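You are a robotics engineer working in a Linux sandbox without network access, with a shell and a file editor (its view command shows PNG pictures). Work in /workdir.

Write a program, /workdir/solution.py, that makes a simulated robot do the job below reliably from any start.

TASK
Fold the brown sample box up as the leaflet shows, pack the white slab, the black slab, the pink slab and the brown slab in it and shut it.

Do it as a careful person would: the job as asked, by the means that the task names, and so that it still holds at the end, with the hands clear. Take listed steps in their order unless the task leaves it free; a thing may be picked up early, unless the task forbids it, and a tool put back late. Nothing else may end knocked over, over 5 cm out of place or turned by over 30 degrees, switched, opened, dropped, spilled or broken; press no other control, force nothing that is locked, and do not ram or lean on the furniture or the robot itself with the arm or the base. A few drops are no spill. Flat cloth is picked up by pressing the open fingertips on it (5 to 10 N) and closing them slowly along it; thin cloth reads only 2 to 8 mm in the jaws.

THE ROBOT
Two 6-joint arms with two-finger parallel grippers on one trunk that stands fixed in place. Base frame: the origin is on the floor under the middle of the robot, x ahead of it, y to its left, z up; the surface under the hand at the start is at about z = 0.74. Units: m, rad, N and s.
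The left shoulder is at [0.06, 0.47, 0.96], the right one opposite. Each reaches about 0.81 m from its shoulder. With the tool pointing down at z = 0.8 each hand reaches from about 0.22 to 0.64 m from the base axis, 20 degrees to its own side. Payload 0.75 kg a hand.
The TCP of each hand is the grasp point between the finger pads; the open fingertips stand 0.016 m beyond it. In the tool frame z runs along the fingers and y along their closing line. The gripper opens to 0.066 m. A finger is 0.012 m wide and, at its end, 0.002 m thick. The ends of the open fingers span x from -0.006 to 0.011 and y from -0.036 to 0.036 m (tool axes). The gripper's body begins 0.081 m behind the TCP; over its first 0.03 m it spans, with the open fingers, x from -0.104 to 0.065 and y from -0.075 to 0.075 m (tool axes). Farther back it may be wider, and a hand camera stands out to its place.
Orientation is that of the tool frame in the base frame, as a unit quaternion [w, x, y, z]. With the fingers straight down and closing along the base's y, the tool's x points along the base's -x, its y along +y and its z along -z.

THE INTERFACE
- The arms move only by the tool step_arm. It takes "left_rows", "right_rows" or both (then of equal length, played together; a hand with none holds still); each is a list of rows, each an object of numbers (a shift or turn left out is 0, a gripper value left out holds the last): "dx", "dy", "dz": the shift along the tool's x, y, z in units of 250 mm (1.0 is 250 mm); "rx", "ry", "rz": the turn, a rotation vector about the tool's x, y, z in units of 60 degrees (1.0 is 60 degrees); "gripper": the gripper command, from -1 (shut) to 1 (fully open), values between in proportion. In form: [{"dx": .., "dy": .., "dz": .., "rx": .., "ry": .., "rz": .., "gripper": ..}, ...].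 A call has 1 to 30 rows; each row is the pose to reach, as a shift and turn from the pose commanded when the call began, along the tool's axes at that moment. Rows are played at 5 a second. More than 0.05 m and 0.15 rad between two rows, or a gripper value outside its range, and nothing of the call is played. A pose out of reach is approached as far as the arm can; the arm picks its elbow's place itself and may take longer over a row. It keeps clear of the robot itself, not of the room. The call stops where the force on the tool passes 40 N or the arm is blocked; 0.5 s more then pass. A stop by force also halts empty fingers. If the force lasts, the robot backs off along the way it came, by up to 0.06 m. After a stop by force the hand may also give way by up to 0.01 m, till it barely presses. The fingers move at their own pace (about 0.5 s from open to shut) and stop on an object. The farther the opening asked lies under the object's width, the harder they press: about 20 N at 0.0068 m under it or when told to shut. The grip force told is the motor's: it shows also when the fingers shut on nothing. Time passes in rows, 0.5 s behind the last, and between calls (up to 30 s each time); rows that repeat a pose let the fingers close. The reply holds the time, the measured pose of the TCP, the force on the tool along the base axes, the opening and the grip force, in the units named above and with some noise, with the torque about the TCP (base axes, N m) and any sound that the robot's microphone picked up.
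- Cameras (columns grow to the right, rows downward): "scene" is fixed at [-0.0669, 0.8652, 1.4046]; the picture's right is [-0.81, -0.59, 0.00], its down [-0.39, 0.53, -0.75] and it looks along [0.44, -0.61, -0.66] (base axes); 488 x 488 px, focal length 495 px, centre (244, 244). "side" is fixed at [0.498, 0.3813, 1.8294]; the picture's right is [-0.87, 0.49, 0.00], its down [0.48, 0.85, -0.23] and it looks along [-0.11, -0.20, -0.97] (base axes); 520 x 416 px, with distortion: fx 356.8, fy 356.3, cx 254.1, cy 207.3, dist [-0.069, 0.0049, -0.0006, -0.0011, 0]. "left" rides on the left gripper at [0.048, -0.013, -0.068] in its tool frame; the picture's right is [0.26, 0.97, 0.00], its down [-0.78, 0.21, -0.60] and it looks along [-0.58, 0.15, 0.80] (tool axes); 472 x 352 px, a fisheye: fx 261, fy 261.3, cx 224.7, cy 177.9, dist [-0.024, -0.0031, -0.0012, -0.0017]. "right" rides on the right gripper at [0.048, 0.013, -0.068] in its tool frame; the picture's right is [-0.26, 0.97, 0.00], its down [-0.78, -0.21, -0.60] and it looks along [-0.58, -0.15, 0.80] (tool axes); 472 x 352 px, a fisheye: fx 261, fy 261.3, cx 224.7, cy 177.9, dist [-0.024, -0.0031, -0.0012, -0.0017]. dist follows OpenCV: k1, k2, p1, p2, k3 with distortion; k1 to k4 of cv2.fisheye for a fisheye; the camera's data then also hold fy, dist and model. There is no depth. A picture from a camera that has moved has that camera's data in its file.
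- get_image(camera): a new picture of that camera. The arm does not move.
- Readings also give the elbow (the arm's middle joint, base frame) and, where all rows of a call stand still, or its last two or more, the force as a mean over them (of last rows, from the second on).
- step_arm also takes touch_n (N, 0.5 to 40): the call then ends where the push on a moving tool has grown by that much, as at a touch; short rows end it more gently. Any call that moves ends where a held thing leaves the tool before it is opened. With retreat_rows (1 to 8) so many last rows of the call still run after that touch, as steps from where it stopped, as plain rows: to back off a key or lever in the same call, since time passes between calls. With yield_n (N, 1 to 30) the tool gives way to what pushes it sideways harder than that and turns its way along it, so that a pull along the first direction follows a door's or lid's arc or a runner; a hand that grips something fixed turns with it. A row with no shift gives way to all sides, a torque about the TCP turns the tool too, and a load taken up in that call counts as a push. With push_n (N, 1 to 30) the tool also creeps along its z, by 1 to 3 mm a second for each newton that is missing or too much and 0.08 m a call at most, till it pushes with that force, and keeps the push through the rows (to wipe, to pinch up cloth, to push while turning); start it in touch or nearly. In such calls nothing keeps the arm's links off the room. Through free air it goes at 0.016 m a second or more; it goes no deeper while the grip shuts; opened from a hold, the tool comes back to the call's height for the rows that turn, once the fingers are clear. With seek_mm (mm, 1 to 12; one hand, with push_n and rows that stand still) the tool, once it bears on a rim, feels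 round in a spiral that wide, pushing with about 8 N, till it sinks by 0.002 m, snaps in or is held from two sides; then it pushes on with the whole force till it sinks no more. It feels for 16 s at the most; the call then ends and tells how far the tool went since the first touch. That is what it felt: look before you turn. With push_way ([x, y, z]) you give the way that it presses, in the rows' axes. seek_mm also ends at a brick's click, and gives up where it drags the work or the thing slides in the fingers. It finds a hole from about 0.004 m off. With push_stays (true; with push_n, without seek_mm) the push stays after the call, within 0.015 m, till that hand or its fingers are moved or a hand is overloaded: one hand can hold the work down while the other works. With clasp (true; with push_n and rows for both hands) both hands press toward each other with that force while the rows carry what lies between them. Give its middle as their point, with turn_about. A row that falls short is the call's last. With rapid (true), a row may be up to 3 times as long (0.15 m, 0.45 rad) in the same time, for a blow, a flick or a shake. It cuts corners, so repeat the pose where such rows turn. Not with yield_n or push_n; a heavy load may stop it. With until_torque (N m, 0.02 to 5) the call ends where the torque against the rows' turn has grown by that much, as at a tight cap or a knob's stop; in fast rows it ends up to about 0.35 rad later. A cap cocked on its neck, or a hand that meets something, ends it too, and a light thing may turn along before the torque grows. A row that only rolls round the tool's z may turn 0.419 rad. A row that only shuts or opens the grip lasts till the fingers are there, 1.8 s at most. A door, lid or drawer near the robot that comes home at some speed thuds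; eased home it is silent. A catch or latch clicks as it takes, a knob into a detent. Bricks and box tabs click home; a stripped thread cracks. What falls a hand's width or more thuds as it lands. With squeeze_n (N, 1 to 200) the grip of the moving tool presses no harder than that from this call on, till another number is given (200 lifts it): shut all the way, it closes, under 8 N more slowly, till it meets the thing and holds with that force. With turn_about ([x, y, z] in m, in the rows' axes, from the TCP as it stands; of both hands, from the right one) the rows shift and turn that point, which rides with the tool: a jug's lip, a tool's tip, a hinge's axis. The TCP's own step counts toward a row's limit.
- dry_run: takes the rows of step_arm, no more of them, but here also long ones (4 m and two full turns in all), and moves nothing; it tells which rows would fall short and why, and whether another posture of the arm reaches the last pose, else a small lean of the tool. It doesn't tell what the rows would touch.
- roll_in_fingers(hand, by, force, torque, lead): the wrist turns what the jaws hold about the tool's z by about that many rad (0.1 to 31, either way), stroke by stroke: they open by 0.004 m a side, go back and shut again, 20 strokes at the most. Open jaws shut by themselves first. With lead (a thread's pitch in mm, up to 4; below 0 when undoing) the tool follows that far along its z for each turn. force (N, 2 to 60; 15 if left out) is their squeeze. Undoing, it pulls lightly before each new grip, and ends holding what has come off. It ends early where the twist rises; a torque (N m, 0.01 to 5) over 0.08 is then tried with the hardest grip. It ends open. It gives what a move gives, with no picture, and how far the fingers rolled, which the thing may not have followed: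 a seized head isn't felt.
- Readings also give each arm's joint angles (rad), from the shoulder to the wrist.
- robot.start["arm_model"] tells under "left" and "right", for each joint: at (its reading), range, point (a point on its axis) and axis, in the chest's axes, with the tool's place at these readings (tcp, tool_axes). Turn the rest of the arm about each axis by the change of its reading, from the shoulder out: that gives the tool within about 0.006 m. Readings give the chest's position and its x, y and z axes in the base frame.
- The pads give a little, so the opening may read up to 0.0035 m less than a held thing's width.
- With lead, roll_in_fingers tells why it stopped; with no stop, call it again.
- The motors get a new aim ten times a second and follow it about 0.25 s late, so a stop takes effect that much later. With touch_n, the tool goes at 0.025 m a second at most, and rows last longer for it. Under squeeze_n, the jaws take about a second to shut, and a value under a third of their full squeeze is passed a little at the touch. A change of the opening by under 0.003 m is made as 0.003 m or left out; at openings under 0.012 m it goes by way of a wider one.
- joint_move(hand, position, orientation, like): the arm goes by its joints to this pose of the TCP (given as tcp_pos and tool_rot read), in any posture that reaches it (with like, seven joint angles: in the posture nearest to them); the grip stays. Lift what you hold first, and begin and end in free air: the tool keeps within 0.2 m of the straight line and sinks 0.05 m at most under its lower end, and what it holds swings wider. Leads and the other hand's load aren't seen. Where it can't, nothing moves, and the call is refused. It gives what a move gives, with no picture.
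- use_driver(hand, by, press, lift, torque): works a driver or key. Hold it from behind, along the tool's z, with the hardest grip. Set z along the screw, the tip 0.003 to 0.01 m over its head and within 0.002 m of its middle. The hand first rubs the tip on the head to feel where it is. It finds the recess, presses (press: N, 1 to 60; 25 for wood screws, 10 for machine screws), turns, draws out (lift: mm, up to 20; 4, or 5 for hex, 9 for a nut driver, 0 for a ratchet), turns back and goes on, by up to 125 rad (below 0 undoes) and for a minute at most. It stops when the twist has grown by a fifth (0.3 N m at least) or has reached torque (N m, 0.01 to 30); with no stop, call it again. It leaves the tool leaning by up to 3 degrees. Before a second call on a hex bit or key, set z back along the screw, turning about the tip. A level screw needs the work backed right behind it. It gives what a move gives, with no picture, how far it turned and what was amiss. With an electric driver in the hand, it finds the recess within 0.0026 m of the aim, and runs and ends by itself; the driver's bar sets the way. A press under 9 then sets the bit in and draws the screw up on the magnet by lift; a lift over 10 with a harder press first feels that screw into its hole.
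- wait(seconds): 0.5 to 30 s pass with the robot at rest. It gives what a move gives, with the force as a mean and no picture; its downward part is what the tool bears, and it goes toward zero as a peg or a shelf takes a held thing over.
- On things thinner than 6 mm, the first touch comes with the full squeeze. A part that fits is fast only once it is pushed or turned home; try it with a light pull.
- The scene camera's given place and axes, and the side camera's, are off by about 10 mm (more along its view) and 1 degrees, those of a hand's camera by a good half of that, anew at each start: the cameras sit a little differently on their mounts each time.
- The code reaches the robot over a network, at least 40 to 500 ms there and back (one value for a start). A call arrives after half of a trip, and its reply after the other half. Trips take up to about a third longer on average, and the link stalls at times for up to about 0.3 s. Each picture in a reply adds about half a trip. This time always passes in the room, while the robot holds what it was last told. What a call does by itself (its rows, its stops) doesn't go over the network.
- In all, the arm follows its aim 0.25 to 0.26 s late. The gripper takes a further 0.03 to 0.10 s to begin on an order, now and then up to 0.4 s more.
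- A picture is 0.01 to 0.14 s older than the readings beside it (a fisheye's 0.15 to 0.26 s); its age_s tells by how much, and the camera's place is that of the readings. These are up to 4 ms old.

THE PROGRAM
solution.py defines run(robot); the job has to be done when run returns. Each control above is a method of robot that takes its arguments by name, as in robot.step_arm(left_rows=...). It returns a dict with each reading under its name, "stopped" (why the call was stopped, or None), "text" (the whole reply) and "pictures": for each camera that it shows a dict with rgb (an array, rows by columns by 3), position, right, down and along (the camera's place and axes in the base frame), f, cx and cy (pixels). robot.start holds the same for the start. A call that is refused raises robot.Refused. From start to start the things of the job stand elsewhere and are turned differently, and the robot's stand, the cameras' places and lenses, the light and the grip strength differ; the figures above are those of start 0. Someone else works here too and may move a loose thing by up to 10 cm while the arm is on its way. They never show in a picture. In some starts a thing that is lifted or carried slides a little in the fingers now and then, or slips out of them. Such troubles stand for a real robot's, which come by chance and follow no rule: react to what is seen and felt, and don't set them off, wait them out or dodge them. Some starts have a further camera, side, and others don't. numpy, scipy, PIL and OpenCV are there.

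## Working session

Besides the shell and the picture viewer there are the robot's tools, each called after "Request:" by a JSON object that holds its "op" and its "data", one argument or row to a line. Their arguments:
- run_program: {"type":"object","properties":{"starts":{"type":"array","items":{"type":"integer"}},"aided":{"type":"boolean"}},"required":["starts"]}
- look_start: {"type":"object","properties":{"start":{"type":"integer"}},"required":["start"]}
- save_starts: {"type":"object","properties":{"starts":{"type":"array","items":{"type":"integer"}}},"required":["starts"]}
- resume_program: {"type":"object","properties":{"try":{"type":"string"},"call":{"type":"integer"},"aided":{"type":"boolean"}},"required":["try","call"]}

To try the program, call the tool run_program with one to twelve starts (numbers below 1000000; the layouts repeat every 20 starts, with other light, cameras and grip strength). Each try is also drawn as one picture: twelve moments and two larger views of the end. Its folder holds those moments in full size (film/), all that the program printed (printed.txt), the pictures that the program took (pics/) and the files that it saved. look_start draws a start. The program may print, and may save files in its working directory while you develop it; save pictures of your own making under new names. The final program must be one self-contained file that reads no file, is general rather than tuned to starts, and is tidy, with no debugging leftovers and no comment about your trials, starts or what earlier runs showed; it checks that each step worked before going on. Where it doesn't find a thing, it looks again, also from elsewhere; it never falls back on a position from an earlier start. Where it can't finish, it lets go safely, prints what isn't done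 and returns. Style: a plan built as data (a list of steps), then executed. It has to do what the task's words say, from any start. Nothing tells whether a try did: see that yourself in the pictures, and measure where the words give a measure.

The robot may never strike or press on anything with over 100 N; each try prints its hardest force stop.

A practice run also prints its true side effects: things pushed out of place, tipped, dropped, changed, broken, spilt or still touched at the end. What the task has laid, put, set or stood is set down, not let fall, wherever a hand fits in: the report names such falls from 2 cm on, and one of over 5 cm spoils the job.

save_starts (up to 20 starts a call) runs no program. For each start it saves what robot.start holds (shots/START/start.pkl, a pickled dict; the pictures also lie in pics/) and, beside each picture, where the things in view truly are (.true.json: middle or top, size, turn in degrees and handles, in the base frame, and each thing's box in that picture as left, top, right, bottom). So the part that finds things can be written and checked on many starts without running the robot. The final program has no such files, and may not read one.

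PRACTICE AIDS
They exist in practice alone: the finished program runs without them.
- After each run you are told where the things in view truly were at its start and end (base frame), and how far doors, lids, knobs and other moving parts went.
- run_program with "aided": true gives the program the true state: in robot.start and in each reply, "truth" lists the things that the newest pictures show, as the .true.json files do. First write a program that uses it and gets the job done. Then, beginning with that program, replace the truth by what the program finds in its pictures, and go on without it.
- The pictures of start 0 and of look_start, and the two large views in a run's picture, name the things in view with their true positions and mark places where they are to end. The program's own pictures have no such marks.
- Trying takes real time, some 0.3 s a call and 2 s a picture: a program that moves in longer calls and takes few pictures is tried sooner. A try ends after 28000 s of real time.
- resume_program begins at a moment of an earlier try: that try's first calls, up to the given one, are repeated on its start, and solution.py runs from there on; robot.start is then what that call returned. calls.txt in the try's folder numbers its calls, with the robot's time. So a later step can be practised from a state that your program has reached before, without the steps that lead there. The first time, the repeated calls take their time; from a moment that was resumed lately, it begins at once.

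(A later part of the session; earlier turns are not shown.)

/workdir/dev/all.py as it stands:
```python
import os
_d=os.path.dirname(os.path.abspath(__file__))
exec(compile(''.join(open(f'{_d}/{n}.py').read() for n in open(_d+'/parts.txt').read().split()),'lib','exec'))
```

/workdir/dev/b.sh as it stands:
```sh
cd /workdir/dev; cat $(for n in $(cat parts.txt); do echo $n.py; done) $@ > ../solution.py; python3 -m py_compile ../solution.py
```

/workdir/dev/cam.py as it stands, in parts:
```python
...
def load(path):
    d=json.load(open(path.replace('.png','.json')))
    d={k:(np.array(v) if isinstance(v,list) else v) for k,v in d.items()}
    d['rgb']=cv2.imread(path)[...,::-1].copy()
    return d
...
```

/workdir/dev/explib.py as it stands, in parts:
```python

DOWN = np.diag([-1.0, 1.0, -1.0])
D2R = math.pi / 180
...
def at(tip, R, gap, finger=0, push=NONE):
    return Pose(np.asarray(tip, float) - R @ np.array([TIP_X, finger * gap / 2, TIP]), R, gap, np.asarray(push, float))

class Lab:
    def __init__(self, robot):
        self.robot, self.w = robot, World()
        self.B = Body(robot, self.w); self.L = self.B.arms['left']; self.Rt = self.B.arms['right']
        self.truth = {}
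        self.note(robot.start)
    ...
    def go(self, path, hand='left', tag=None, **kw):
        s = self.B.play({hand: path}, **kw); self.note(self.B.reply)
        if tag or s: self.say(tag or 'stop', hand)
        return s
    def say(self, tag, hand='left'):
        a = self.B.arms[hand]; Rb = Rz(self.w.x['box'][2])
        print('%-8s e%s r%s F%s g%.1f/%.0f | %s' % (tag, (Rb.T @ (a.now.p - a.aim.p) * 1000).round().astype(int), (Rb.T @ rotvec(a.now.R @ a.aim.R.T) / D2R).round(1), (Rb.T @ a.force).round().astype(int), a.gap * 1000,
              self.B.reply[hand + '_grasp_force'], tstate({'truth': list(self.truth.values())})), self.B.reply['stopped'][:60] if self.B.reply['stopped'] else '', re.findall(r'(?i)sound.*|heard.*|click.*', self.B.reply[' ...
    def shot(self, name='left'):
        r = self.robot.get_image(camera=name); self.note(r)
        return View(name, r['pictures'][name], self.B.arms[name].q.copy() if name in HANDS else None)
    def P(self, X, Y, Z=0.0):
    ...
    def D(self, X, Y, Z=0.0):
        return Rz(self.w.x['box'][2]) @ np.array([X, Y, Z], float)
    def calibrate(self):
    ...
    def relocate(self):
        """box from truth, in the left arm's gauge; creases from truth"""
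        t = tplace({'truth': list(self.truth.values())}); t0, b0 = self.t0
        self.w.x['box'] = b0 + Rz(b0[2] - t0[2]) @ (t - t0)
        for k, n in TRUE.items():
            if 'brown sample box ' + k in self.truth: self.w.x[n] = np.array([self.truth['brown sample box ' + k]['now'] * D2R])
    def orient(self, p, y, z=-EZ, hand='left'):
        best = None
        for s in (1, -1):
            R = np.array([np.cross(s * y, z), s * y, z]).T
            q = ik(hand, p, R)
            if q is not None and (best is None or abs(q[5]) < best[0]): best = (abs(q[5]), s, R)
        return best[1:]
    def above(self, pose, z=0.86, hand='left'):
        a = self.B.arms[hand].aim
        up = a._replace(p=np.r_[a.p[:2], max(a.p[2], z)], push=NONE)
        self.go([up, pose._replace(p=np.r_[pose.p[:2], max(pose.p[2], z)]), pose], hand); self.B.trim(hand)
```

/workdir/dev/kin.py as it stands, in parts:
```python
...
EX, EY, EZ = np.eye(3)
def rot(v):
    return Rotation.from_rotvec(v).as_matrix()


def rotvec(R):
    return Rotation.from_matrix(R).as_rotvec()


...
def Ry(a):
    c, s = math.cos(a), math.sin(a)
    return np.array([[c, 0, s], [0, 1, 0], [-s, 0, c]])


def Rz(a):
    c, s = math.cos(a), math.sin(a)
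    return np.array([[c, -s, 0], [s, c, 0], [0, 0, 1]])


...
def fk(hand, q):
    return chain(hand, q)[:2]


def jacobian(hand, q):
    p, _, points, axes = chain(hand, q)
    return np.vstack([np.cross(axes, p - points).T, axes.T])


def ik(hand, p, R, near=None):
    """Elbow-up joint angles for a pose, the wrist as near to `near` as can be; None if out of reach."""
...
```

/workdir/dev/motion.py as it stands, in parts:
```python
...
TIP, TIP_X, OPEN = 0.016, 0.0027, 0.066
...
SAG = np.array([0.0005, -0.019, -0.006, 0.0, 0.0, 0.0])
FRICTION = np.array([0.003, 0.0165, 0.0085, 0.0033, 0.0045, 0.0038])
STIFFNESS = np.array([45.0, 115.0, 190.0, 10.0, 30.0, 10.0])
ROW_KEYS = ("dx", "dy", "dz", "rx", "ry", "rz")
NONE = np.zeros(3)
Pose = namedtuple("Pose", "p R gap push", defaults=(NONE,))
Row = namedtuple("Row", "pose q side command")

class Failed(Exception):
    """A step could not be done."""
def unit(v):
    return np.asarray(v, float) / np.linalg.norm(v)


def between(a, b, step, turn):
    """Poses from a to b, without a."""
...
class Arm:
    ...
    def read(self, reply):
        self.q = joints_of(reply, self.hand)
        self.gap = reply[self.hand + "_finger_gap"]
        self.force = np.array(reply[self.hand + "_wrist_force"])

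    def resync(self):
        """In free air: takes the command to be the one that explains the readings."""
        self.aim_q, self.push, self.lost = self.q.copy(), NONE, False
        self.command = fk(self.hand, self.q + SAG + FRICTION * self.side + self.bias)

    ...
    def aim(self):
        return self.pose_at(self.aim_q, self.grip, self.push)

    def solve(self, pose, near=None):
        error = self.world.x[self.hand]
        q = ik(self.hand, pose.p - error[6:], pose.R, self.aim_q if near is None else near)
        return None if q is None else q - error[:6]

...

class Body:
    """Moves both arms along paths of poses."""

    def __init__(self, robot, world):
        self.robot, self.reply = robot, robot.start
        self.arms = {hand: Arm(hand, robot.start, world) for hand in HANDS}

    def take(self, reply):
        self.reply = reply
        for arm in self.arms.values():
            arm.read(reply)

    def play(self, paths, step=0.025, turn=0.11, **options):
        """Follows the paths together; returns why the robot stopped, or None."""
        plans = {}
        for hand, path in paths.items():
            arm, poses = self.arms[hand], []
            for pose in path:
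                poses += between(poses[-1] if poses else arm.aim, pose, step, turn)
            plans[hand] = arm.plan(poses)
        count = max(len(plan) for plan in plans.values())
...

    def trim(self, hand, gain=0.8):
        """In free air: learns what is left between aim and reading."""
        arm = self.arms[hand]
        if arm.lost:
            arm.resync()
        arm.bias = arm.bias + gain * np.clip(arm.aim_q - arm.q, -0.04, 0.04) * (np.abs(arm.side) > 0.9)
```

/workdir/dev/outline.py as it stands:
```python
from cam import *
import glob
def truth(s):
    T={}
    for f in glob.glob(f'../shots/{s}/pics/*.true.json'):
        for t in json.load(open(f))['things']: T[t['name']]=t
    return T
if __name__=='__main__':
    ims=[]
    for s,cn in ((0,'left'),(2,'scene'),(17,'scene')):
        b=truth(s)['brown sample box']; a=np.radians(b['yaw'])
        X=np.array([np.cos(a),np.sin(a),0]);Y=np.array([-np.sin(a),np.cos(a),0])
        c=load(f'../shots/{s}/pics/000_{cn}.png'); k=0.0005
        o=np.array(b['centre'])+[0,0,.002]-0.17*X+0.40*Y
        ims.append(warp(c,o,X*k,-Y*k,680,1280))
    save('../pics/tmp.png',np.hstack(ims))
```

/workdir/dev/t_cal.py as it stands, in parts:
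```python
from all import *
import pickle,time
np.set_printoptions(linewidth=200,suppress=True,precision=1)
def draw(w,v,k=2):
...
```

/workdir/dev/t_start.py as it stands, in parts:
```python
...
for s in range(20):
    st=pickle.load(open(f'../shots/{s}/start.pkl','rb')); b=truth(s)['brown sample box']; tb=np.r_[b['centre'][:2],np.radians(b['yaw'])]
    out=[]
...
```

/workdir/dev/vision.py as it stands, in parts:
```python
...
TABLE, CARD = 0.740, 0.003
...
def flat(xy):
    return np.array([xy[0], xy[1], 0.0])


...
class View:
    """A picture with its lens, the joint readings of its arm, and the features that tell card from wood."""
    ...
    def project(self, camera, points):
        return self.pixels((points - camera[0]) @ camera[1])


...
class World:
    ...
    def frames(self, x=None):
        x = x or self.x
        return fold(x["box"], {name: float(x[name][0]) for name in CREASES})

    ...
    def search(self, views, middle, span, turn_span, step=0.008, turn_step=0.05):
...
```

```bash
cd /workdir && head -14 runs/009_start11/printed.txt
```

```text
calib q0.82 [ 3.  -7.6 -7.  33.5 39.4 -6.2 -0.2 -0.3 -5.1] [-2.3  3.8  0.8]
S+       e[ 1  0 -2] r[ 0.  -0.1  0.2] F[ 3 -1  5] g66.0/0 | box 375,269,741 y1 t0   
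press    e[1 1 0] r[ 0.  -0.4 -0. ] F[ 4 -3 28] g65.2/0 | box 375,269,741 y1 t0   
close    e[2 1 1] r[-0.1 -0.8 -0. ] F[17 -6 15] g58.0/9 | box 375,269,741 y2 t0 S+=0  
roll     e[1 2 0] r[0.  0.1 0.4] F[16 -6 13] g56.4/8 | box 373,269,741 y2 t0 S+=15 FW=0  
open     e[-2  1  0] r[0.3 0.8 0.5] F[-11   7  26] g65.6/0 | box 370,269,741 y1 t0 S+=0 FW=0  
off      e[-1  1 -5] r[0.2 0.5 0.2] F[-2  0 -8] g66.0/0 | box 369,270,742 y1 t0 S+=0 FW=0  
S+       e[-1  1 -1] r[ 0.   0.4 -0. ] F[ 1 -1  4] g66.0/0 | box 369,270,742 y1 t0 S+=0 FW=0  
press    e[2 1 1] r[ 0.2 -0.8  0.2] F[ 4 -2 34] g65.4/0 | box 369,270,741 y1 t0 S+=0 FW=0  
close    e[3 1 0] r[ 0.5 -0.8  0.2] F[14 -5 22] g57.6/10 | box 369,270,741 y1 t0 S+=0 FW=0  
roll     e[-3  2 -2] r[0.1 1.3 1.5] F[12 -5 19] g47.2/0 | box 365,270,741 y2 t0 S+=0 FW=0  
open     e[-5  2 -1] r[0.6 1.3 1.1] F[-12   8  34] g65.0/0 | box 360,271,741 y1 t0 S+=0 FW=0  
off      e[ 2  1 -2] r[0.4 0.  0.6] F[ 0  2 -8] g65.8/0 | box 359,271,742 y1 t0 S+=0 FW=0  
S+       e[-1  1 -1] r[ 0.1  0.1 -0. ] F[ 2 -1  5] g65.8/0 | box 359,271,742 y1 t0 S+=0 FW=0  
```

```bash
cd /workdir/dev && python3 - <<'EOF'
s=open('explib.py').read()
s=s.replace("""        if tag or s: self.say(tag or 'stop', hand)
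""","""        a = self.B.arms[hand]; r = self.B.reply
        self.log.append((hand, tag, ik(hand, *a.command, a.q), a.q.copy(), np.r_[r[hand + '_wrist_force'], r[hand + '_torque']], a.side.copy(), a.bias.copy()))
        pickle.dump(self.log, open('log.pkl', 'wb'))
        if 'out of reach' in r['text']: print(re.findall(r'.*out of reach.*', r['text'])[0][-120:])
        if tag or s: self.say(tag or 'stop', hand)
""").replace("self.truth = {}","self.truth = {}; self.log = []").replace("DOWN = np","import pickle\nDOWN = np")
open('explib.py','w').write(s)
EOF
cat > exp_e.py <<'EOF'

def run(robot):
    lab = Lab(robot); L = lab.L; lab.calibrate()
    def earpinch(sx, roll, sq=15):
        lab.relocate()
        out = lab.D(sx, 0); ax = np.cross(out, EZ)
        c = lab.P(sx * 0.1175, 0.118, 0); h = lab.P(sx * 0.0915, 0.118, 0.0015)
        s, R = lab.orient(c, out)
        g = 0.050
        lab.above(at(c + [0, 0, 0.02], R, g))
        lab.go([at(c + [0, 0, 0.008], R, g)], tag='ear', step=0.007); lab.B.trim('left')
        F = -EZ * 3
        lab.go([at(c, R, g), at(c, R, g, 0, F)], step=0.003, tag='press')
        lab.go([at(c, R, 0, 0, F)] * 3, squeeze_n=sq, tag='close')
        lab.shot()
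        P = lambda a: at(h + rot(ax * a * D2R) @ (c - h), rot(ax * a * D2R) @ R, 0, 0, F * 0.5)
        for a0, a1 in ((0, 10), (10, 25), (25, 40), (40, roll)):
            lab.go([P(a) for a in np.linspace(a0, a1, 4)[1:]], tag='roll%d' % a1)
        lab.shot()
        e = P(roll)._replace(gap=0.056, push=NONE)
        lab.go([e] * 3, tag='open', squeeze_n=200)
        lab.go([e._replace(p=e.p - e.R[:, 2] * .02 + [0, 0, .02])], tag='off')
    earpinch(1, 52)
    lab.above(at(lab.P(0, 0, .15), DOWN, OPEN)); lab.shot(); lab.say('end')
    robot.wait(seconds=10); lab.shot(); lab.say('end')
EOF
sh b.sh exp_e.py
```

```text
(no output)
```

Request:
{"op": "run_program", "data": {
  "starts": [11],
  "aided": true
}}

```text
start 11: the program ran to its end; ended at 63 s after 28 calls; force stops 0; side effects: none; picture: runs/010_start11/film.png
truly, at the start (base frame, m): brown sample box middle [0.375, 0.269, 0.741], turned 1.0 degrees; white slab middle [0.456, -0.212, 0.759], turned 10.0 degrees; brown sample box inside top [0.375, 0.271, 0.743], turned 1.0 degrees; black slab middle [0.545, -0.199, 0.759], turned 5.0 degrees; pink slab middle [0.441, -0.108, 0.759], turned 7.0 degrees; brown slab middle [0.53, -0.095, 0.759], turned 12.0 degrees; sample job board middle [0.493, -0.154, 0.744], turned 8.0 degrees; brown sample box inner wall middle [0.379, 0.09, 0.741], turned to 0.0 degrees (shut 90.0, open 0.0); brown sample box front wall middle [0.378, 0.147, 0.741], turned to -0.0 degrees (shut 90.0, open 0.0); brown sample box left side middle [0.257, 0.266, 0.741], turned to 0.0 degrees (shut 90.0, open 0.0); brown sample box wall top middle [0.378, 0.118, 0.741], turned to -0.0 degrees (shut 90.0, open 0.0); brown sample box left front ear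 middle [0.261, 0.144, 0.741], turned to -0.0 degrees (shut 90.0, open 0.0); brown sample box right side middle [0.492, 0.272, 0.741], turned to 0.0 degrees (shut 90.0, open 0.0); brown sample box right front ear middle [0.495, 0.15, 0.741], turned to -0.0 degrees (shut 90.0, open 0.0); brown sample box back wall middle [0.371, 0.391, 0.741], turned to -0.0 degrees (shut 90.0, open 0.0); brown sample box left back ear middle [0.255, 0.388, 0.741], turned to 0.0 degrees (shut 90.0, open 0.0)
truly, at the end (base frame, m): brown sample box middle [0.373, 0.267, 0.742], turned 2.0 degrees; white slab middle [0.456, -0.212, 0.759], turned 10.0 degrees; brown sample box inside top [0.373, 0.269, 0.743], turned 2.0 degrees; black slab middle [0.545, -0.199, 0.759], turned 5.0 degrees; pink slab middle [0.441, -0.108, 0.759], turned 7.0 degrees; brown slab middle [0.53, -0.095, 0.759], turned 12.0 degrees; brown sample box right side middle [0.49, 0.272, 0.746], turned to 9.3 degrees (shut 90.0, open 0.0); brown sample box right front ear middle [0.494, 0.149, 0.746], turned to -0.0 degrees (shut 90.0, open 0.0); brown sample box right back ear middle [0.485, 0.393, 0.745], turned to -0.6 degrees (shut 90.0, open 0.0); brown sample box front wall middle [0.378, 0.145, 0.741], turned to -0.0 degrees (shut 90.0, open 0.0); brown sample box back wall middle [0.368, 0.389, 0.742], turned to -0.0 degrees (shut 90.0, open 0.0); brown sample box wall top middle [0.379, 0.116, 0.741], turned to 0.0 degrees (shut 90.0, open 0.0); brown sample box inner wall middle [0.38, 0.088, 0.742], turned to 0.0 degrees (shut 90.0, open 0.0); brown sample box left side middle [0.256, 0.262, 0.742], turned to 0.0 degrees (shut 90.0, open 0.0); sample job board middle [0.493, -0.154, 0.744], turned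 8.0 degrees; box leaflet middle [0.74, 0.236, 0.873], turned -92.0 degrees
truly, parts that move: brown sample box inner wall turns from 90 (shut) to 0 (open) degrees: 0 at the start, 0 to 0 on the way, 0 at the end; brown sample box front wall turns from 90 (shut) to 0 (open) degrees: -0 at the start, -0 to -0 on the way, -0 at the end; brown sample box left side turns from 90 (shut) to 0 (open) degrees: 0 at the start, 0 to 0 on the way, 0 at the end; brown sample box wall top turns from 90 (shut) to 0 (open) degrees: -0 at the start, -0 to -0 on the way, 0 at the end; brown sample box left front ear turns from 90 (shut) to 0 (open) degrees: -0 at the start, -0 to -0 on the way, -0 at the end; brown sample box right side turns from 90 (shut) to 0 (open) degrees: 0 at the start, 0 to 27.6 on the way, 9.3 at the end; brown sample box right front ear turns from 90 (shut) to 0 (open) degrees: -0 at the start, -0 to -0 on the way, -0 at the end; brown sample box back wall turns from 90 (shut) to 0 (open) degrees: -0 at the start, -0 to -0 on the way, -0 at the end
calib q0.82 [ 0.1 -7.1 -2.  35.5 33.9 -9.8  0.1 -0.5 -4. ] [-2.8  3.4  0.6]
ear      e[-1  2 -1] r[ 0.1 -0.   0.2] F[3 0 6] g49.4/0 | box 375,269,741 y1 t0   
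press    e[0 2 2] r[-0.  -0.2  0.3] F[ 5 -1 19] g49.8/1 | box 375,269,742 y1 t0   
close    e[0 2 2] r[ 0.1 -0.2  0.3] F[-7  2 16] g43.8/16 | box 375,269,742 y2 t0   
roll10   e[-1  2  2] r[0.1 0.2 0.3] F[10  0  2] g43.8/16 | box 375,269,741 y2 t0 S+=9 BE+=0  
roll25   e[1 2 2] r[0.1 0.1 1.2] F[ 9 -1 -2] g43.8/16 | box 377,268,741 y2 t0 S+=24 BE+=-1  
hed as far as the arm can: row 1 (row 1: the arm can't take that pose from this posture; short by 0.005 m and 0.035 rad)
roll40   e[ 7  2 -1] r[-0.  13.4  0.8] F[12 -2 -4] g43.6/15 | box 376,268,741 y2 t0 S+=26 BE+=-1  
hed as far as the arm can: row 1 (row 1: the arm can't take that pose from this posture; short by 0.002 m and 0.052 rad)
roll52   e[12  2 -2] r[ 0.  23.8  0.8] F[ 7 -2 -1] g43.6/15 | box 376,268,741 y2 t0 S+=27 BE+=-1  
open     e[14  0 -1] r[ 0.2 23.2  0.3] F[ 3  1 -4] g55.6/0 | box 373,267,742 y2 t0 S+=9 BE+=0  
off      e[26 -2  3] r[-0.4 24.  -0.3] F[ 2  0 -7] g55.6/0 | box 373,267,742 y2 t0 S+=9 BE+=0  
end      e[74 -3 42] r[-2.7 20.5  0.1] F[-17   7  -3] g64.6/0 | box 373,267,742 y2 t0 S+=9 BE+=0  
end      e[74 -3 42] r[-2.7 20.5  0.1] F[-17   7  -3] g64.6/0 | box 373,267,742 y2 t0 S+=9 BE+=0
```

```bash
cd /workdir/dev
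cat > lg.py <<'EOF'
from all import *
import pickle,sys,glob
np.set_printoptions(linewidth=200,suppress=True,precision=2)
log=pickle.load(open(sorted(glob.glob('../runs/*'+sys.argv[1]+'*/log.pkl'))[-1],'rb'))
for hand,tag,qc,q,w,side,bias in log[int(sys.argv[2]):]:
    print(tag,qc,q,((qc-q)*1000).round(),jacobian(hand,q).T@w)
EOF
python3 lg.py 010 6; python3 -c "
import pickle
s=pickle.load(open('../shots/11/start.pkl','rb'))
m=s['arm_model']['left']
print([ (j['at'],j['range']) for j in m['joints']] if 'joints' in m else m)"
```

```text
None [-0.18  0.57  1.75 -0.04  0.8   1.37] [-0.18  0.58  1.74 -0.03  0.8   1.37] [ 4. -8.  9. -6. -7.  2.] [-0.08 -2.65 -2.19  0.04 -0.35  0.03]
ear [-0.18  0.59  1.75 -0.04  0.77  1.37] [-0.18  0.6   1.75 -0.03  0.77  1.37] [ 2. -7.  3. -8. -3.  5.] [ 0.15 -2.73 -2.17 -0.01 -0.32  0.01]
press [-0.18  0.62  1.75 -0.04  0.75  1.37] [-0.18  0.61  1.75 -0.04  0.75  1.37] [-2. 12.  2. -7. -2.  7.] [-0.02 -8.59 -5.36 -0.16 -0.25  0.01]
close [-0.18  0.62  1.75 -0.04  0.75  1.37] [-0.18  0.61  1.75 -0.03  0.75  1.37] [-2. 12.  1. -9. -0.  8.] [ 0.08 -5.89 -0.81  0.19  1.09  0.05]
roll10 [-0.21  0.5   1.92  0.04  0.5   1.28] [-0.2   0.53  1.91  0.04  0.51  1.28] [ -7. -29.   5.  -4.  -9.   1.] [ 0.73 -2.31 -4.14  0.1  -1.35  0.03]
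roll25 [-0.24  0.42  2.14  0.65  0.14  0.66] [-0.24  0.45  2.13  0.65  0.16  0.65] [ -6. -30.  10.   1. -16.   9.] [ 0.51 -0.11 -2.79  0.03 -0.57 -0.08]
roll40 [-0.29  0.45  2.32 -0.65 -0.32  1.91] [-0.24  0.45  2.15  0.86  0.13  0.43] [  -47.     7.   169. -1509.  -448.  1478.] [ 0.75 -0.02 -3.83  0.   -0.64 -0.15]
roll52 [-0.33  0.52  2.43  2.67  0.68 -1.46] [-0.25  0.44  2.17  1.13  0.12  0.17] [  -82.    80.   252.  1549.   563. -1624.] [-0.02 -0.22 -2.2  -0.04 -0.31 -0.1 ]
open [-0.33  0.52  2.43  2.68  0.69 -1.46] [-0.25  0.44  2.18  1.19  0.11  0.11] [  -80.    76.   249.  1487.   575. -1568.] [ 0.44  1.02 -0.22  0.11  0.    0.09]
off [-0.35  0.34  2.5  -0.54 -0.62  1.75] [-0.25  0.33  2.18  0.58  0.17  0.73] [ -104.     7.   323. -1121.  -790.  1025.] [0.29 2.59 0.91 0.04 0.07 0.06]
None [-0.56  0.15  1.88 -0.04  1.07 -0.55] [-0.39  0.53  1.23 -0.22  1.67 -0.38] [-170. -371.  653.  179. -606. -178.] [-1.14  1.15  4.83  0.18  3.03  0.01]
{'at': [0.69866, 0.09076, 0.0, 1.53065, -0.00017, 1.53048, 0.69726], 'range': [[-3.05433, 3.05433], [-1.81514, 1.22173], [0.0, 0.0], [0.03491, 3.10669], [-3.05433, 3.05433], [-1.8326, 2.19911], [-3.05433, 3.05433]], 'point': [[0.06, 0.47, -0.048], [0.06, 0.47, 0.0], [0.06, 0.47, 0.0], [0.1262, 0.4144, 0.2934], [0.2792, 0.2859, 0.2832], [0.3557, 0.2217, 0.2782], [0.3549, 0.2224, 0.1734]], 'axis': [[0.0, 0.0, -1.0], [0.6432, 0.7657, 0.0], [0.0, 0.0, 0.0], [0.6432, 0.7657, 0.0], [-0.7648, 0.6423, 0.0506], [0.6432, 0.7657, 0.0002], [0.0077, -0.0068, 0.9999]], 'slides': [False, False, False, False, False, False, False], 'tcp': [0.3542, 0.223, 0.0784], 'tool_axes': [[-1.0, 0.0006, 0.0069], [0.0006, 1.0, 0.0068], [-0.0069, 0.0068, -1.0]]}
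```

```bash
cd /workdir/dev && grep -l leaflet ../shots/*/pics/*.true.json | wc -l; python3 - <<'EOF'
from outline import truth
import numpy as np
for s in range(20):
    T=truth(s); b=T['brown sample box']; d=T['sample job board']; l=T.get('box leaflet')
    a=np.radians(d['yaw']); c=np.array([[np.cos(a),-np.sin(a)],[np.sin(a),np.cos(a)]])@(np.array([[1,1],[1,-1],[-1,1],[-1,-1]])*[.1,.11]).T
    print(s,b['centre'][:2],b['yaw'],'board',d['centre'][:2],d['yaw'],'ymax %.2f'%(c[1].max()+d['centre'][1]), l and (l['centre'],l['size'],l['yaw'],l.get('tilt')))
EOF
python3 - <<'EOF'
import cv2,numpy as np,glob
ims=[cv2.resize(cv2.imread(f'/workdir/shots/{s}/pics/000_side.png'),(325,260),interpolation=cv2.INTER_AREA) for s in range(20)]
cv2.imwrite('/workdir/pics/tmp.png',np.vstack([np.hstack(ims[i:i+5]) for i in range(0,20,5)]))
EOF
```

```text
0
0 [0.43, 0.306] 2.0 board [0.47, -0.131] -154.0 ymax 0.01 None
1 [0.377, 0.18] 2.0 board [0.392, -0.145] -1.0 ymax -0.03 None
2 [0.391, 0.263] -1.0 board [0.5, -0.111] -135.0 ymax 0.04 NoneTraceback (most recent call last):
  File "<stdin>", line 4, in <module>
KeyError: 'sample job board'
```

```bash
cd /workdir/dev && python3 - <<'EOF'
from outline import truth
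import numpy as np
for s in range(20):
    T=truth(s); b=T['brown sample box']; d=T.get('sample job board')
    if d is None: print(s,b['centre'][:2],b['yaw'],[ (k,v['centre']) for k,v in T.items() if 'slab' in k or 'board' in k]); continue
    a=np.radians(d['yaw']); c=np.array([[np.cos(a),-np.sin(a)],[np.sin(a),np.cos(a)]])@(np.array([[1,1],[1,-1],[-1,1],[-1,-1]])*[.1,.11]).T
    print(s,b['centre'][:2],b['yaw'],'board',d['centre'][:2],d['yaw'],'ymax %.2f'%(c[1].max()+d['centre'][1]))
EOF
cat > t_top.py <<'EOF'
from all import *
import pickle
ims=[]
for s in range(20):
    st=pickle.load(open(f'../shots/{s}/start.pkl','rb')); v=View('side',st['pictures']['side'])
    k=.004; X,Y=np.meshgrid(np.arange(.9,.05,-k),np.arange(.85,-.45,-k),indexing='ij')
    uv=v.project(v.told,np.stack([X,Y,X*0+TABLE],-1)).astype(np.float32)
    im=cv2.remap(st['pictures']['side']['rgb'],uv[...,0],uv[...,1],cv2.INTER_LINEAR)[...,::-1].copy()
    for x in (.2,.4,.6):
        for y in (0,.2,.4,.6): cv2.circle(im,(int((.85-y)/k),int((.9-x)/k)),1,(0,255,255),-1)
    cv2.putText(im,str(s),(3,14),0,.5,(0,255,255),1); ims.append(im)
cv2.imwrite('../pics/tmp.png',np.vstack([np.hstack(ims[i:i+5]) for i in range(0,20,5)]))
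EOF
python3 t_top.py
```

```text
0 [0.43, 0.306] 2.0 board [0.47, -0.131] -154.0 ymax 0.01
1 [0.377, 0.18] 2.0 board [0.392, -0.145] -1.0 ymax -0.03
2 [0.391, 0.263] -1.0 board [0.5, -0.111] -135.0 ymax 0.04
3 [0.413, 0.29] 6.0 [('white slab', [0.481, -0.088, 0.759]), ('black slab', [0.548, -0.148, 0.759]), ('pink slab', [0.551, -0.009, 0.759]), ('brown slab', [0.618, -0.069, 0.759])]
4 [0.288, 0.194] -6.0 board [0.368, -0.157] 171.0 ymax -0.03
5 [0.466, 0.305] 33.0 board [0.441, -0.134] 65.0 ymax 0.00
6 [0.363, 0.173] 17.0 board [0.386, -0.183] 0.0 ymax -0.07
7 [0.316, 0.169] 10.0 [('white slab', [0.497, -0.215, 0.759]), ('black slab', [0.465, -0.132, 0.759]), ('pink slab', [0.399, -0.253, 0.759]), ('brown slab', [0.367, -0.17, 0.759])]
8 [0.35, 0.343] 21.0 board [0.469, -0.041] 78.0 ymax 0.08
9 [0.429, 0.303] 32.0 board [0.543, -0.134] 120.0 ymax 0.01
10 [0.408, 0.19] -11.0 board [0.442, -0.156] 112.0 ymax -0.02
11 [0.375, 0.269] 1.0 board [0.493, -0.154] 8.0 ymax -0.03
12 [0.359, 0.355] -24.0 board [0.415, -0.085] -115.0 ymax 0.05
13 [0.404, 0.228] -4.0 board [0.461, -0.184] 35.0 ymax -0.04
14 [0.361, 0.11] -11.0 board [0.503, -0.254] -116.0 ymax -0.12
15 [0.339, 0.214] 31.0 board [0.5, -0.144] -8.0 ymax -0.02
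16 [0.405, 0.224] 20.0 board [0.428, -0.168] 46.0 ymax -0.02
17 [0.385, 0.203] 14.0 board [0.52, -0.145] 70.0 ymax -0.01
18 [0.454, 0.138] 37.0 board [0.572, -0.174] -55.0 ymax -0.03
19 [0.346, 0.166] -5.0 board [0.427, -0.228] 132.0 ymax -0.08
```

View /workdir/pics/tmp.png

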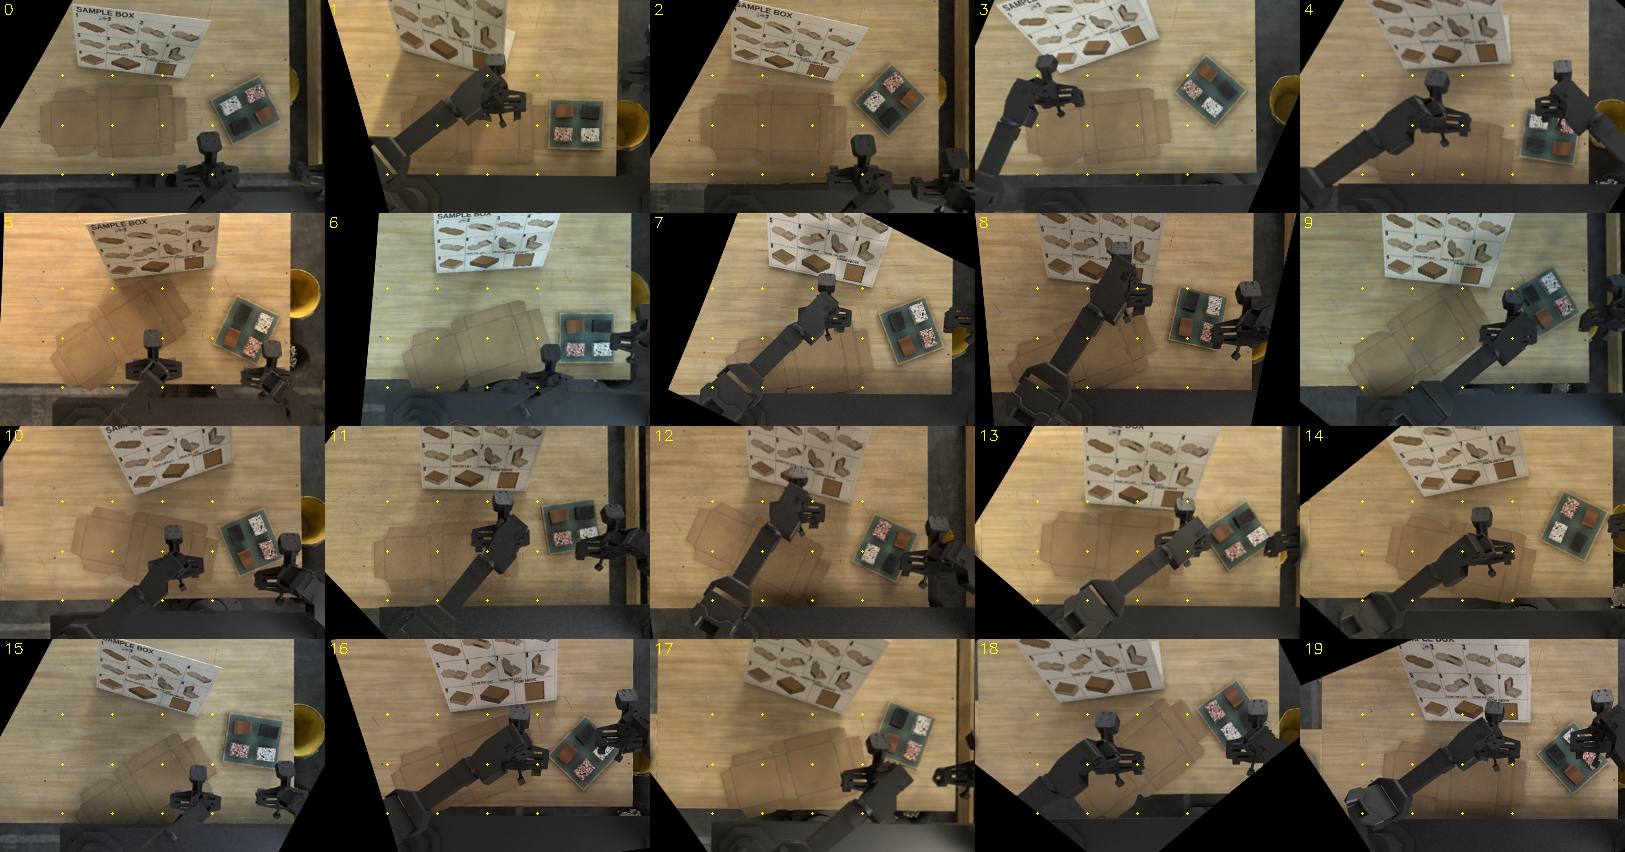

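```bash
cd /workdir/dev
cat > exp_f.py <<'EOF'

def run(robot):
    lab = Lab(robot); L = lab.L
    first = True
    for y in (0.15, 0.3, 0.47, 0.6):
      for name, R in (('cam+x', DOWN @ Rz(math.pi)), ('cam-x', DOWN), ('jawX cam+y', Rz(-1.57) @ DOWN), ('jawX cam-y', Rz(1.57) @ DOWN), ('jawX t20', Ry(-.35) @ Rz(-1.57) @ DOWN), ('jawX t30', Ry(-.52) @ Rz(-1.57) @ DOWN),('jawX t-20', Ry(.35) @ Rz(-1.57) @ DOWN)):
        out = []
        for gap, z in ((OPEN, .742), (0.01, .742), (0.01, .78)):
            poses = [at([.42, y, .9], R, gap)] + [at([x, y, z], R, gap) for x in np.arange(.42, .13, -.01)]
            p0, R0 = L.command
            rows = [dict(zip(ROW_KEYS, np.r_[R0.T @ (p.p - p0) / 0.25, rotvec(R0.T @ p.R) / math.radians(60)].tolist()), gripper=2 * gap / OPEN - 1) for p in poses[:30]]
            try: r = robot.dry_run(left_rows=rows)
            except robot.Refused as e: print(e); continue
            if first: print(list(r), r['text']); first = False
            m = re.search(r'rows? (\d+)', r['text'])
            out.append('%.2f %s' % (.42 - .01 * (int(m.group(1)) - 2), 'body' if 'body' in r['text'] else r['text'][:90]) if m else 'free')
        print(y, name, out)
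EOF
sh b.sh exp_f.py
```

```text
(no output)
```

Request:
{"op": "run_program", "data": {
  "starts": [11],
  "aided": true
}}

```text
start 11: the program ran to its end; ended at 42 s after 84 calls; force stops 0; side effects: none; picture: runs/011_start11/film.png
truly, at the start (base frame, m): brown sample box middle [0.375, 0.269, 0.741], turned 1.0 degrees; white slab middle [0.456, -0.212, 0.759], turned 10.0 degrees; brown sample box inside top [0.375, 0.271, 0.743], turned 1.0 degrees; black slab middle [0.545, -0.199, 0.759], turned 5.0 degrees; pink slab middle [0.441, -0.108, 0.759], turned 7.0 degrees; brown slab middle [0.53, -0.095, 0.759], turned 12.0 degrees; sample job board middle [0.493, -0.154, 0.744], turned 8.0 degrees; brown sample box inner wall middle [0.379, 0.09, 0.741], turned to 0.0 degrees (shut 90.0, open 0.0); brown sample box front wall middle [0.378, 0.147, 0.741], turned to -0.0 degrees (shut 90.0, open 0.0); brown sample box left side middle [0.257, 0.266, 0.741], turned to 0.0 degrees (shut 90.0, open 0.0); brown sample box wall top middle [0.378, 0.118, 0.741], turned to -0.0 degrees (shut 90.0, open 0.0); brown sample box left front ear middle [0.261, 0.144, 0.741], turned to -0.0 degrees (shut 90.0, open 0.0); brown sample box right side middle [0.492, 0.272, 0.741], turned to 0.0 degrees (shut 90.0, open 0.0); brown sample box right front ear middle [0.495, 0.15, 0.741], turned to -0.0 degrees (shut 90.0, open 0.0); brown sample box back wall middle [0.371, 0.391, 0.741], turned to -0.0 degrees (shut 90.0, open 0.0); brown sample box left back ear middle [0.255, 0.388, 0.741], turned to 0.0 degrees (shut 90.0, open 0.0)
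truly, at the end (base frame, m): brown sample box middle [0.375, 0.269, 0.741], turned 1.0 degrees; white slab middle [0.456, -0.212, 0.759], turned 10.0 degrees; brown sample box inside top [0.375, 0.271, 0.743], turned 1.0 degrees; black slab middle [0.545, -0.199, 0.759], turned 5.0 degrees; pink slab middle [0.441, -0.108, 0.759], turned 7.0 degrees; brown slab middle [0.53, -0.095, 0.759], turned 12.0 degrees; sample job board middle [0.493, -0.154, 0.744], turned 8.0 degrees; brown sample box inner wall middle [0.379, 0.09, 0.741], turned to 0.0 degrees (shut 90.0, open 0.0); brown sample box front wall middle [0.378, 0.147, 0.741], turned to -0.0 degrees (shut 90.0, open 0.0); brown sample box left side middle [0.257, 0.266, 0.741], turned to 0.0 degrees (shut 90.0, open 0.0); brown sample box wall top middle [0.378, 0.118, 0.741], turned to -0.0 degrees (shut 90.0, open 0.0); brown sample box left front ear middle [0.261, 0.144, 0.741], turned to -0.0 degrees (shut 90.0, open 0.0); brown sample box right side middle [0.492, 0.272, 0.741], turned to 0.0 degrees (shut 90.0, open 0.0); brown sample box right front ear middle [0.495, 0.15, 0.741], turned to -0.0 degrees (shut 90.0, open 0.0); brown sample box back wall middle [0.371, 0.391, 0.741], turned to -0.0 degrees (shut 90.0, open 0.0); brown sample box left back ear middle [0.255, 0.388, 0.741], turned to 0.0 degrees (shut 90.0, open 0.0)
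truly, parts that move: brown sample box inner wall turns from 90 (shut) to 0 (open) degrees: 0 at the start, 0 to 0 on the way, 0 at the end; brown sample box front wall turns from 90 (shut) to 0 (open) degrees: -0 at the start, -0 to -0 on the way, -0 at the end; brown sample box left side turns from 90 (shut) to 0 (open) degrees: 0 at the start, 0 to 0 on the way, 0 at the end; brown sample box wall top turns from 90 (shut) to 0 (open) degrees: -0 at the start, -0 to -0 on the way, -0 at the end; brown sample box left front ear turns from 90 (shut) to 0 (open) degrees: -0 at the start, -0 to -0 on the way, -0 at the end; brown sample box right side turns from 90 (shut) to 0 (open) degrees: 0 at the start, 0 to 0 on the way, 0 at the end; brown sample box right front ear turns from 90 (shut) to 0 (open) degrees: -0 at the start, -0 to -0 on the way, -0 at the end; brown sample box back wall turns from 90 (shut) to 0 (open) degrees: -0 at the start, -0 to -0 on the way, -0 at the end
cam+y ['0.25 body', '0.25 body', '0.23 body']
0.15 jawX cam-y ['0.25 body', '0.25 body', '0.23 body']
0.15 jawX t20 ['0.28 body', '0.28 body', '0.27 body']
0.15 jawX t30 ['0.29 body', '0.29 body', '0.29 body']
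0.15 jawX t-20 ['0.21 body', '0.21 body', '0.21 body']
0.3 cam+x ['0.20 body', '0.20 body', '0.20 body']
0.3 cam-x ['0.23 body', '0.23 body', '0.19 body']
0.3 jawX cam+y ['0.25 body', '0.25 body', '0.23 body']
0.3 jawX cam-y ['0.25 body', '0.25 body', '0.23 body']
0.3 jawX t20 ['0.28 body', '0.28 body', '0.25 body']
0.3 jawX t30 ['0.29 body', '0.29 body', '0.29 body']
0.3 jawX t-20 ['0.21 body', '0.21 body', '0.21 body']
0.47 cam+x ['0.43 left hand would fall short: row 1, 2, 3, 4, 5, 6, 7, 8, 9, 16, 17, 18, 19, 20, 21, 22, 23,', '0.43 left hand would fall short: row 1, 2, 3, 4, 5, 6, 7, 8, 9, 16, 17, 18, 19, 20, 21, 22, 23,', '0.43 left hand would fall short: row 1, 2, 3, 4, 5, 6, 7, 8, 9, 10, 11, 12, 13, 14, 15, 16, 17,']
0.47 cam-x ['0.23 body', '0.23 body', '0.22 body']
0.47 jawX cam+y ['0.25 body', '0.25 body', '0.24 body']
0.47 jawX cam-y ['0.25 body', '0.25 body', '0.24 body']
0.47 jawX t20 ['0.28 body', '0.28 body', '0.27 body']
0.47 jawX t30 ['0.29 body', '0.29 body', '0.42 left hand would fall short: row 2, 3, 15, 16, 17, 18, 19, 20, 21, 22, 23, 24, 25, 26, 27, ']
0.47 jawX t-20 ['0.21 body', '0.21 body', '0.21 body']
0.6 cam+x ['0.43 left hand would fall short: row 1, 2, 3, 4, 5, 6, 7, 8, 9, 10, 11, 12, 13, 14, 15, 16, 17,', '0.43 left hand would fall short: row 1, 2, 3, 4, 5, 6, 7, 8, 9, 10, 11, 12, 13, 14, 15, 16, 17,', '0.43 left hand would fall short: row 1, 2, 3, 4, 5, 6, 7, 8, 9, 10, 11, 12, 13, 14, 15, 16, 17,']
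0.6 cam-x ['0.23 body', '0.23 body', '0.19 body']
0.6 jawX cam+y ['0.25 body', '0.25 body', '0.23 body']
0.6 jawX cam-y ['0.25 body', '0.25 body', '0.23 body']
0.6 jawX t20 ['0.36 left hand would fall short: row 8, 9, 10, 11, 12, 13, 14, 15, 16, 17, 18, 19, 20, 21, 22, ', '0.36 left hand would fall short: row 8, 9, 10, 11, 12, 13, 14, 15, 16, 17, 18, 19, 20, 21, 22, ', '0.29 left hand would fall short: row 15, 16, 17, 18, 19, 20, 21, 22, 23, 24, 25, 26, 27, 28, 29']
0.6 jawX t30 ['0.42 left hand would fall short: row 2, 3, 4, 5, 6, 7, 8, 9, 10, 11, 12, 13, 14, 15, 16, 17, 18', '0.42 left hand would fall short: row 2, 3, 4, 5, 6, 7, 8, 9, 10, 11, 12, 13, 14, 15, 16, 17, 18', '0.42 left hand would fall short: row 2, 3, 4, 5, 6, 7, 8, 9, 10, 11, 12, 13, 14, 15, 16, 17, 18']
0.6 jawX t-20 ['0.21 body', '0.21 body', '0.21 body']
```

```bash
cd /workdir/dev
python3 - <<'EOF'
s=open('motion.py').read()
a=s.index("    def solve(self"); b=s.index("class Body")
s=s[:a]+'''    def solve(self, pose, near):
        error = self.world.x[self.hand]
        q = ik(self.hand, pose.p - error[6:], pose.R, near)
        if q is None:
            raise Failed("the %s hand cannot reach %s" % (self.hand, pose.p.round(3)))
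        return q - error[:6]

    def plan(self, path, step, turn, by_joints):
        """The rows along the path: straight between its poses, or straight in the joints."""
        last, rows = self.aim, [Row(self.aim_q, self.grip, self.push, self.side, self.command)]
        for goal in path:
            for pose in [goal] if by_joints else between(last, goal, step, turn):
                old = rows[-1]
                q = self.solve(pose, np.zeros(6) if by_joints else old.q)
                count = math.ceil(max(np.abs(q - old.q).max() / (0.1 if by_joints else 0.2), 0.5))
                while True:
                    new = [old]
                    for s in np.arange(1, count + 1) / count:
                        new.append(self.row(new[-1], *(a + (b - a) * s for a, b in zip(old, (q, pose.gap, pose.push)))))
                    if all(np.linalg.norm(a.command[0] - b.command[0]) < 0.047
                           and np.linalg.norm(rotvec(a.command[1] @ b.command[1].T)) < 0.14
                           for a, b in zip(new, new[1:])) or count > 200:
                        break
                    count += 1
                rows += new[1:]
            last = goal
        return rows[1:]

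    def row(self, last, q, gap, push):
        side = np.clip(last.side + (q - last.q) / 0.002, -1, 1)
        load = jacobian(self.hand, q).T @ np.r_[push, np.cross(fk(self.hand, q)[1][:, 2] * TIP, push)]
        return Row(q, gap, push, side, fk(self.hand, q + SAG + FRICTION * side + self.bias + load / STIFFNESS))


'''+s[b:]
a=s.index("    def play(self"); b=s.index("    def trim(self")
s=s[:a]+'''    def play(self, hand, path, step=0.025, turn=0.11, by_joints=False, **options):
        """Follows the path; returns why the robot stopped or fell short, or None."""
        arm = self.arms[hand]
        plan = arm.plan(path, step, turn, by_joints)
        for first in range(0, len(plan), 30):
            part, (p0, R0) = plan[first:first + 30], arm.command
            rows = [dict(zip(ROW_KEYS, np.r_[R0.T @ (p - p0) / 0.25, rotvec(R0.T @ R) / math.radians(60)].tolist()),
                         gripper=float(np.clip(2 * gap / OPEN - 1, -1, 1))) for _, gap, _, _, (p, R) in part]
            self.take(self.robot.step_arm(**{hand + "_rows": rows}, **options))
            short = re.search(r"out of reach.*", self.reply["text"])
            stopped = self.reply["stopped"] or (short and short.group(0))
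            found = re.search(r"row (\\d+)", self.reply["stopped"] or "")
            arm.aim_q, arm.grip, arm.push, arm.side, arm.command = part[
                min(int(found.group(1)), len(part)) - 1 if found else -1]
            if stopped:
                arm.resync()
                arm.lost = True
                return stopped
        return None

'''+s[b:]
s=s.replace('"pose q side command"','"q gap push side command"')
open('motion.py','w').write(s)
s=open('explib.py').read()
s=s.replace("self.B.play({hand: path}, **kw)","self.B.play(hand, path, **kw)")
s=s.replace("        if 'out of reach' in r['text']: print(re.findall(r'.*out of reach.*', r['text'])[0][-120:])\n","        if s: print(s[-130:])\n")
s=s.replace("self.B.reply['stopped'][:60] if self.B.reply['stopped'] else '', ","")
a=s.index("    def above(self")
s=s[:a]+'''    def above(self, pose, back=0.03, z=0.88, hand='left'):
        """up, over by joints, down to `back` before the pose along the tool"""
        a = self.B.arms[hand].aim
        if a.p[2] < z - .005: self.go([a._replace(p=np.r_[a.p[:2], z], push=NONE)], hand)
        pre = pose._replace(p=pose.p - pose.R[:, 2] * back, push=NONE)
        self.go([pre._replace(p=np.r_[pre.p[:2], max(pre.p[2], z)])], hand, by_joints=True)
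        self.go([pre], hand); self.B.trim(hand)
    def leave(self, gap, back=0.04, hand='left', tag=None):
        a = self.B.arms[hand].aim._replace(gap=gap, push=NONE)
        self.go([a, a, a._replace(p=a.p - a.R[:, 2] * back)], hand, squeeze_n=200, tag=tag)
    def look(self, X=0, Y=0, Z=.16, yaw=0):
        self.above(Pose(self.P(X, Y, Z), Rz(self.w.x['box'][2] + yaw) @ DOWN, OPEN), 0)
        v = self.shot(); self.say('look'); self.relocate()
        self.saved.append((v.lens, v.joints, {k: x.copy() for k, x in self.w.x.items()}, dict(self.w.mount)))
        pickle.dump(self.saved, open('views.pkl', 'wb'))
    def drag(self, goal, press=4):
        self.relocate()
        R = Rz(self.w.x['box'][2]) @ DOWN; F = -EZ * press
        c = self.P(0, 0.03, CARD)
        self.above(at(c, R, OPEN), 0.01)
        self.go([at(c, R, OPEN), at(c, R, OPEN, 0, F)], step=0.005)
        self.w.x['box'] = np.array(goal, float)
        self.go([at(self.P(0, .03, CARD), Rz(goal[2]) @ DOWN, OPEN, 0, F)], step=0.012, turn=0.06, tag='drag')
        self.leave(OPEN)
def swung(pose, point, axis, angle, **kw):
    M = rot(axis * angle)
    return pose._replace(p=point + M @ (pose.p - point), R=M @ pose.R, **kw)
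def arc(pose, point, axis, a0, a1, shift=NONE, **kw):
    n = max(1, math.ceil(abs(a1 - a0) / 0.09))
    return [swung(pose, point, axis, a0 + (a1 - a0) * i / n, **kw)._replace() if shift is NONE else
            (lambda q: q._replace(p=q.p + shift * i / n))(swung(pose, point, axis, a0 + (a1 - a0) * i / n, **kw)) for i in range(1, n + 1)]
'''
s=s.replace("self.log = []","self.log = []; self.saved = []")
open('explib.py','w').write(s)
EOF
cat > prim.py <<'EOF'

def earpinch(lab, sx, roll=50, sq=15, lean=0):
    lab.relocate()
    out = lab.D(sx, 0); ax = np.cross(out, EZ)
    c = lab.P(sx * 0.1175, 0.120, 0); h = lab.P(sx * 0.0915, 0.120, 0.0015)
    s, R = lab.orient(c, out, unit(lab.D(0, -math.sin(lean), -math.cos(lean))))
    c = c + EZ * 0.005 * abs(math.sin(lean))
    g = 0.050; F = -EZ * 2
    lab.above(at(c + EZ * 0.012, R, g), 0)
    lab.go([at(c, R, g), at(c, R, g, 0, F)], step=0.004)
    lab.go([at(c, R, 0, 0, F)] * 2, squeeze_n=sq, tag='close')
    lab.go(arc(at(c, R, 0), h, ax, 0, roll * D2R), tag='roll')
    lab.leave(0.056, tag='off')

def sidepinch(lab, sx, Y=0.0, e=60, end=108, shift=NONE):
    lab.relocate()
    th = lab.w.x['side' + '+-'[sx < 0]][0]
    out = lab.D(sx, 0); ax = np.cross(out, EZ); h = lab.P(sx * .0915, Y, .0015)
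    a = rot(ax * e * D2R) @ out; n = np.cross(a, ax)
    s, R = lab.orient(h + a * .03, n, -a)
    edge = 0.05 * math.sin(e * D2R - th)
    g = abs(edge) + 0.02
    P0 = at(h + a * .026 + n * edge / 2, R, g); P1 = at(h + a * .026, R, 0)
    lab.above(P0, 0.035)
    lab.go([P0], step=0.01)
    lab.go([P1._replace(gap=0.006), P1, P1], step=0.004, squeeze_n=15, tag='pinch')
    lab.go(arc(P1, h, ax, 0, (end - e) * D2R, shift), tag='fold')
    lab.leave(0.03, tag='off')

def earfold(lab, sx, sy, press=4, end=108):
    lab.relocate()
    name = ('back ear' if sy > 0 else 'front ear') + '+-'[sx < 0]
    R, t = lab.w.frames()[name]; Rs, ts = lab.w.frames()['side' + '+-'[sx < 0]]
    h = R @ flat((sx * .117, sy * .0933)) + t; ax = Rs[:, 0] * sy
    tip = R @ flat((sx * .115, sy * .128)) + t
    z = -sx * R[:, 0]
    best = None
    for s in (1, -1):
        Rh = np.array([np.cross(s * R[:, 2], z), s * R[:, 2], z]).T
        qs = [ik('left', p.p, p.R) for p in [at(tip, Rh, 0)] + arc(at(tip, Rh, 0), h, ax, 0, end * D2R - lab.w.x[name][0])]
        if all(q is not None for q in qs):
            cost = max(abs(q[5]) for q in qs)
            if best is None or cost < best[0]: best = cost, Rh
    P = at(tip, best[1], 0); F = -EZ * press
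    lab.above(P._replace(gap=.025), 0.035)
    lab.go([P._replace(gap=.025)], step=0.01)
    lab.go([P, P, P._replace(push=F)], squeeze_n=15, tag=name)
    lab.go(arc(P, h, ax, 0, end * D2R - lab.w.x[name][0], push=F), tag='fold')
    lab.leave(0.02, tag='off')
EOF
cat > exp_g.py <<'EOF'

def run(robot):
    lab = Lab(robot); lab.calibrate()
    lab.drag([.405, .27, 0]); lab.look()
    earpinch(lab, -1); lab.look()
    sidepinch(lab, -1, shift=np.array([-.05, 0, 0])); lab.look()
    earpinch(lab, 1, lean=.35); lab.look()
    sidepinch(lab, 1, Y=-.04, shift=np.array([.03, 0, 0])); lab.look()
    earfold(lab, 1, -1); lab.look()
    earfold(lab, -1, -1, press=0); lab.look()
EOF
echo "kin motion vision explib prim" > parts.txt; sh b.sh exp_g.py
```

```text
(no output)
```

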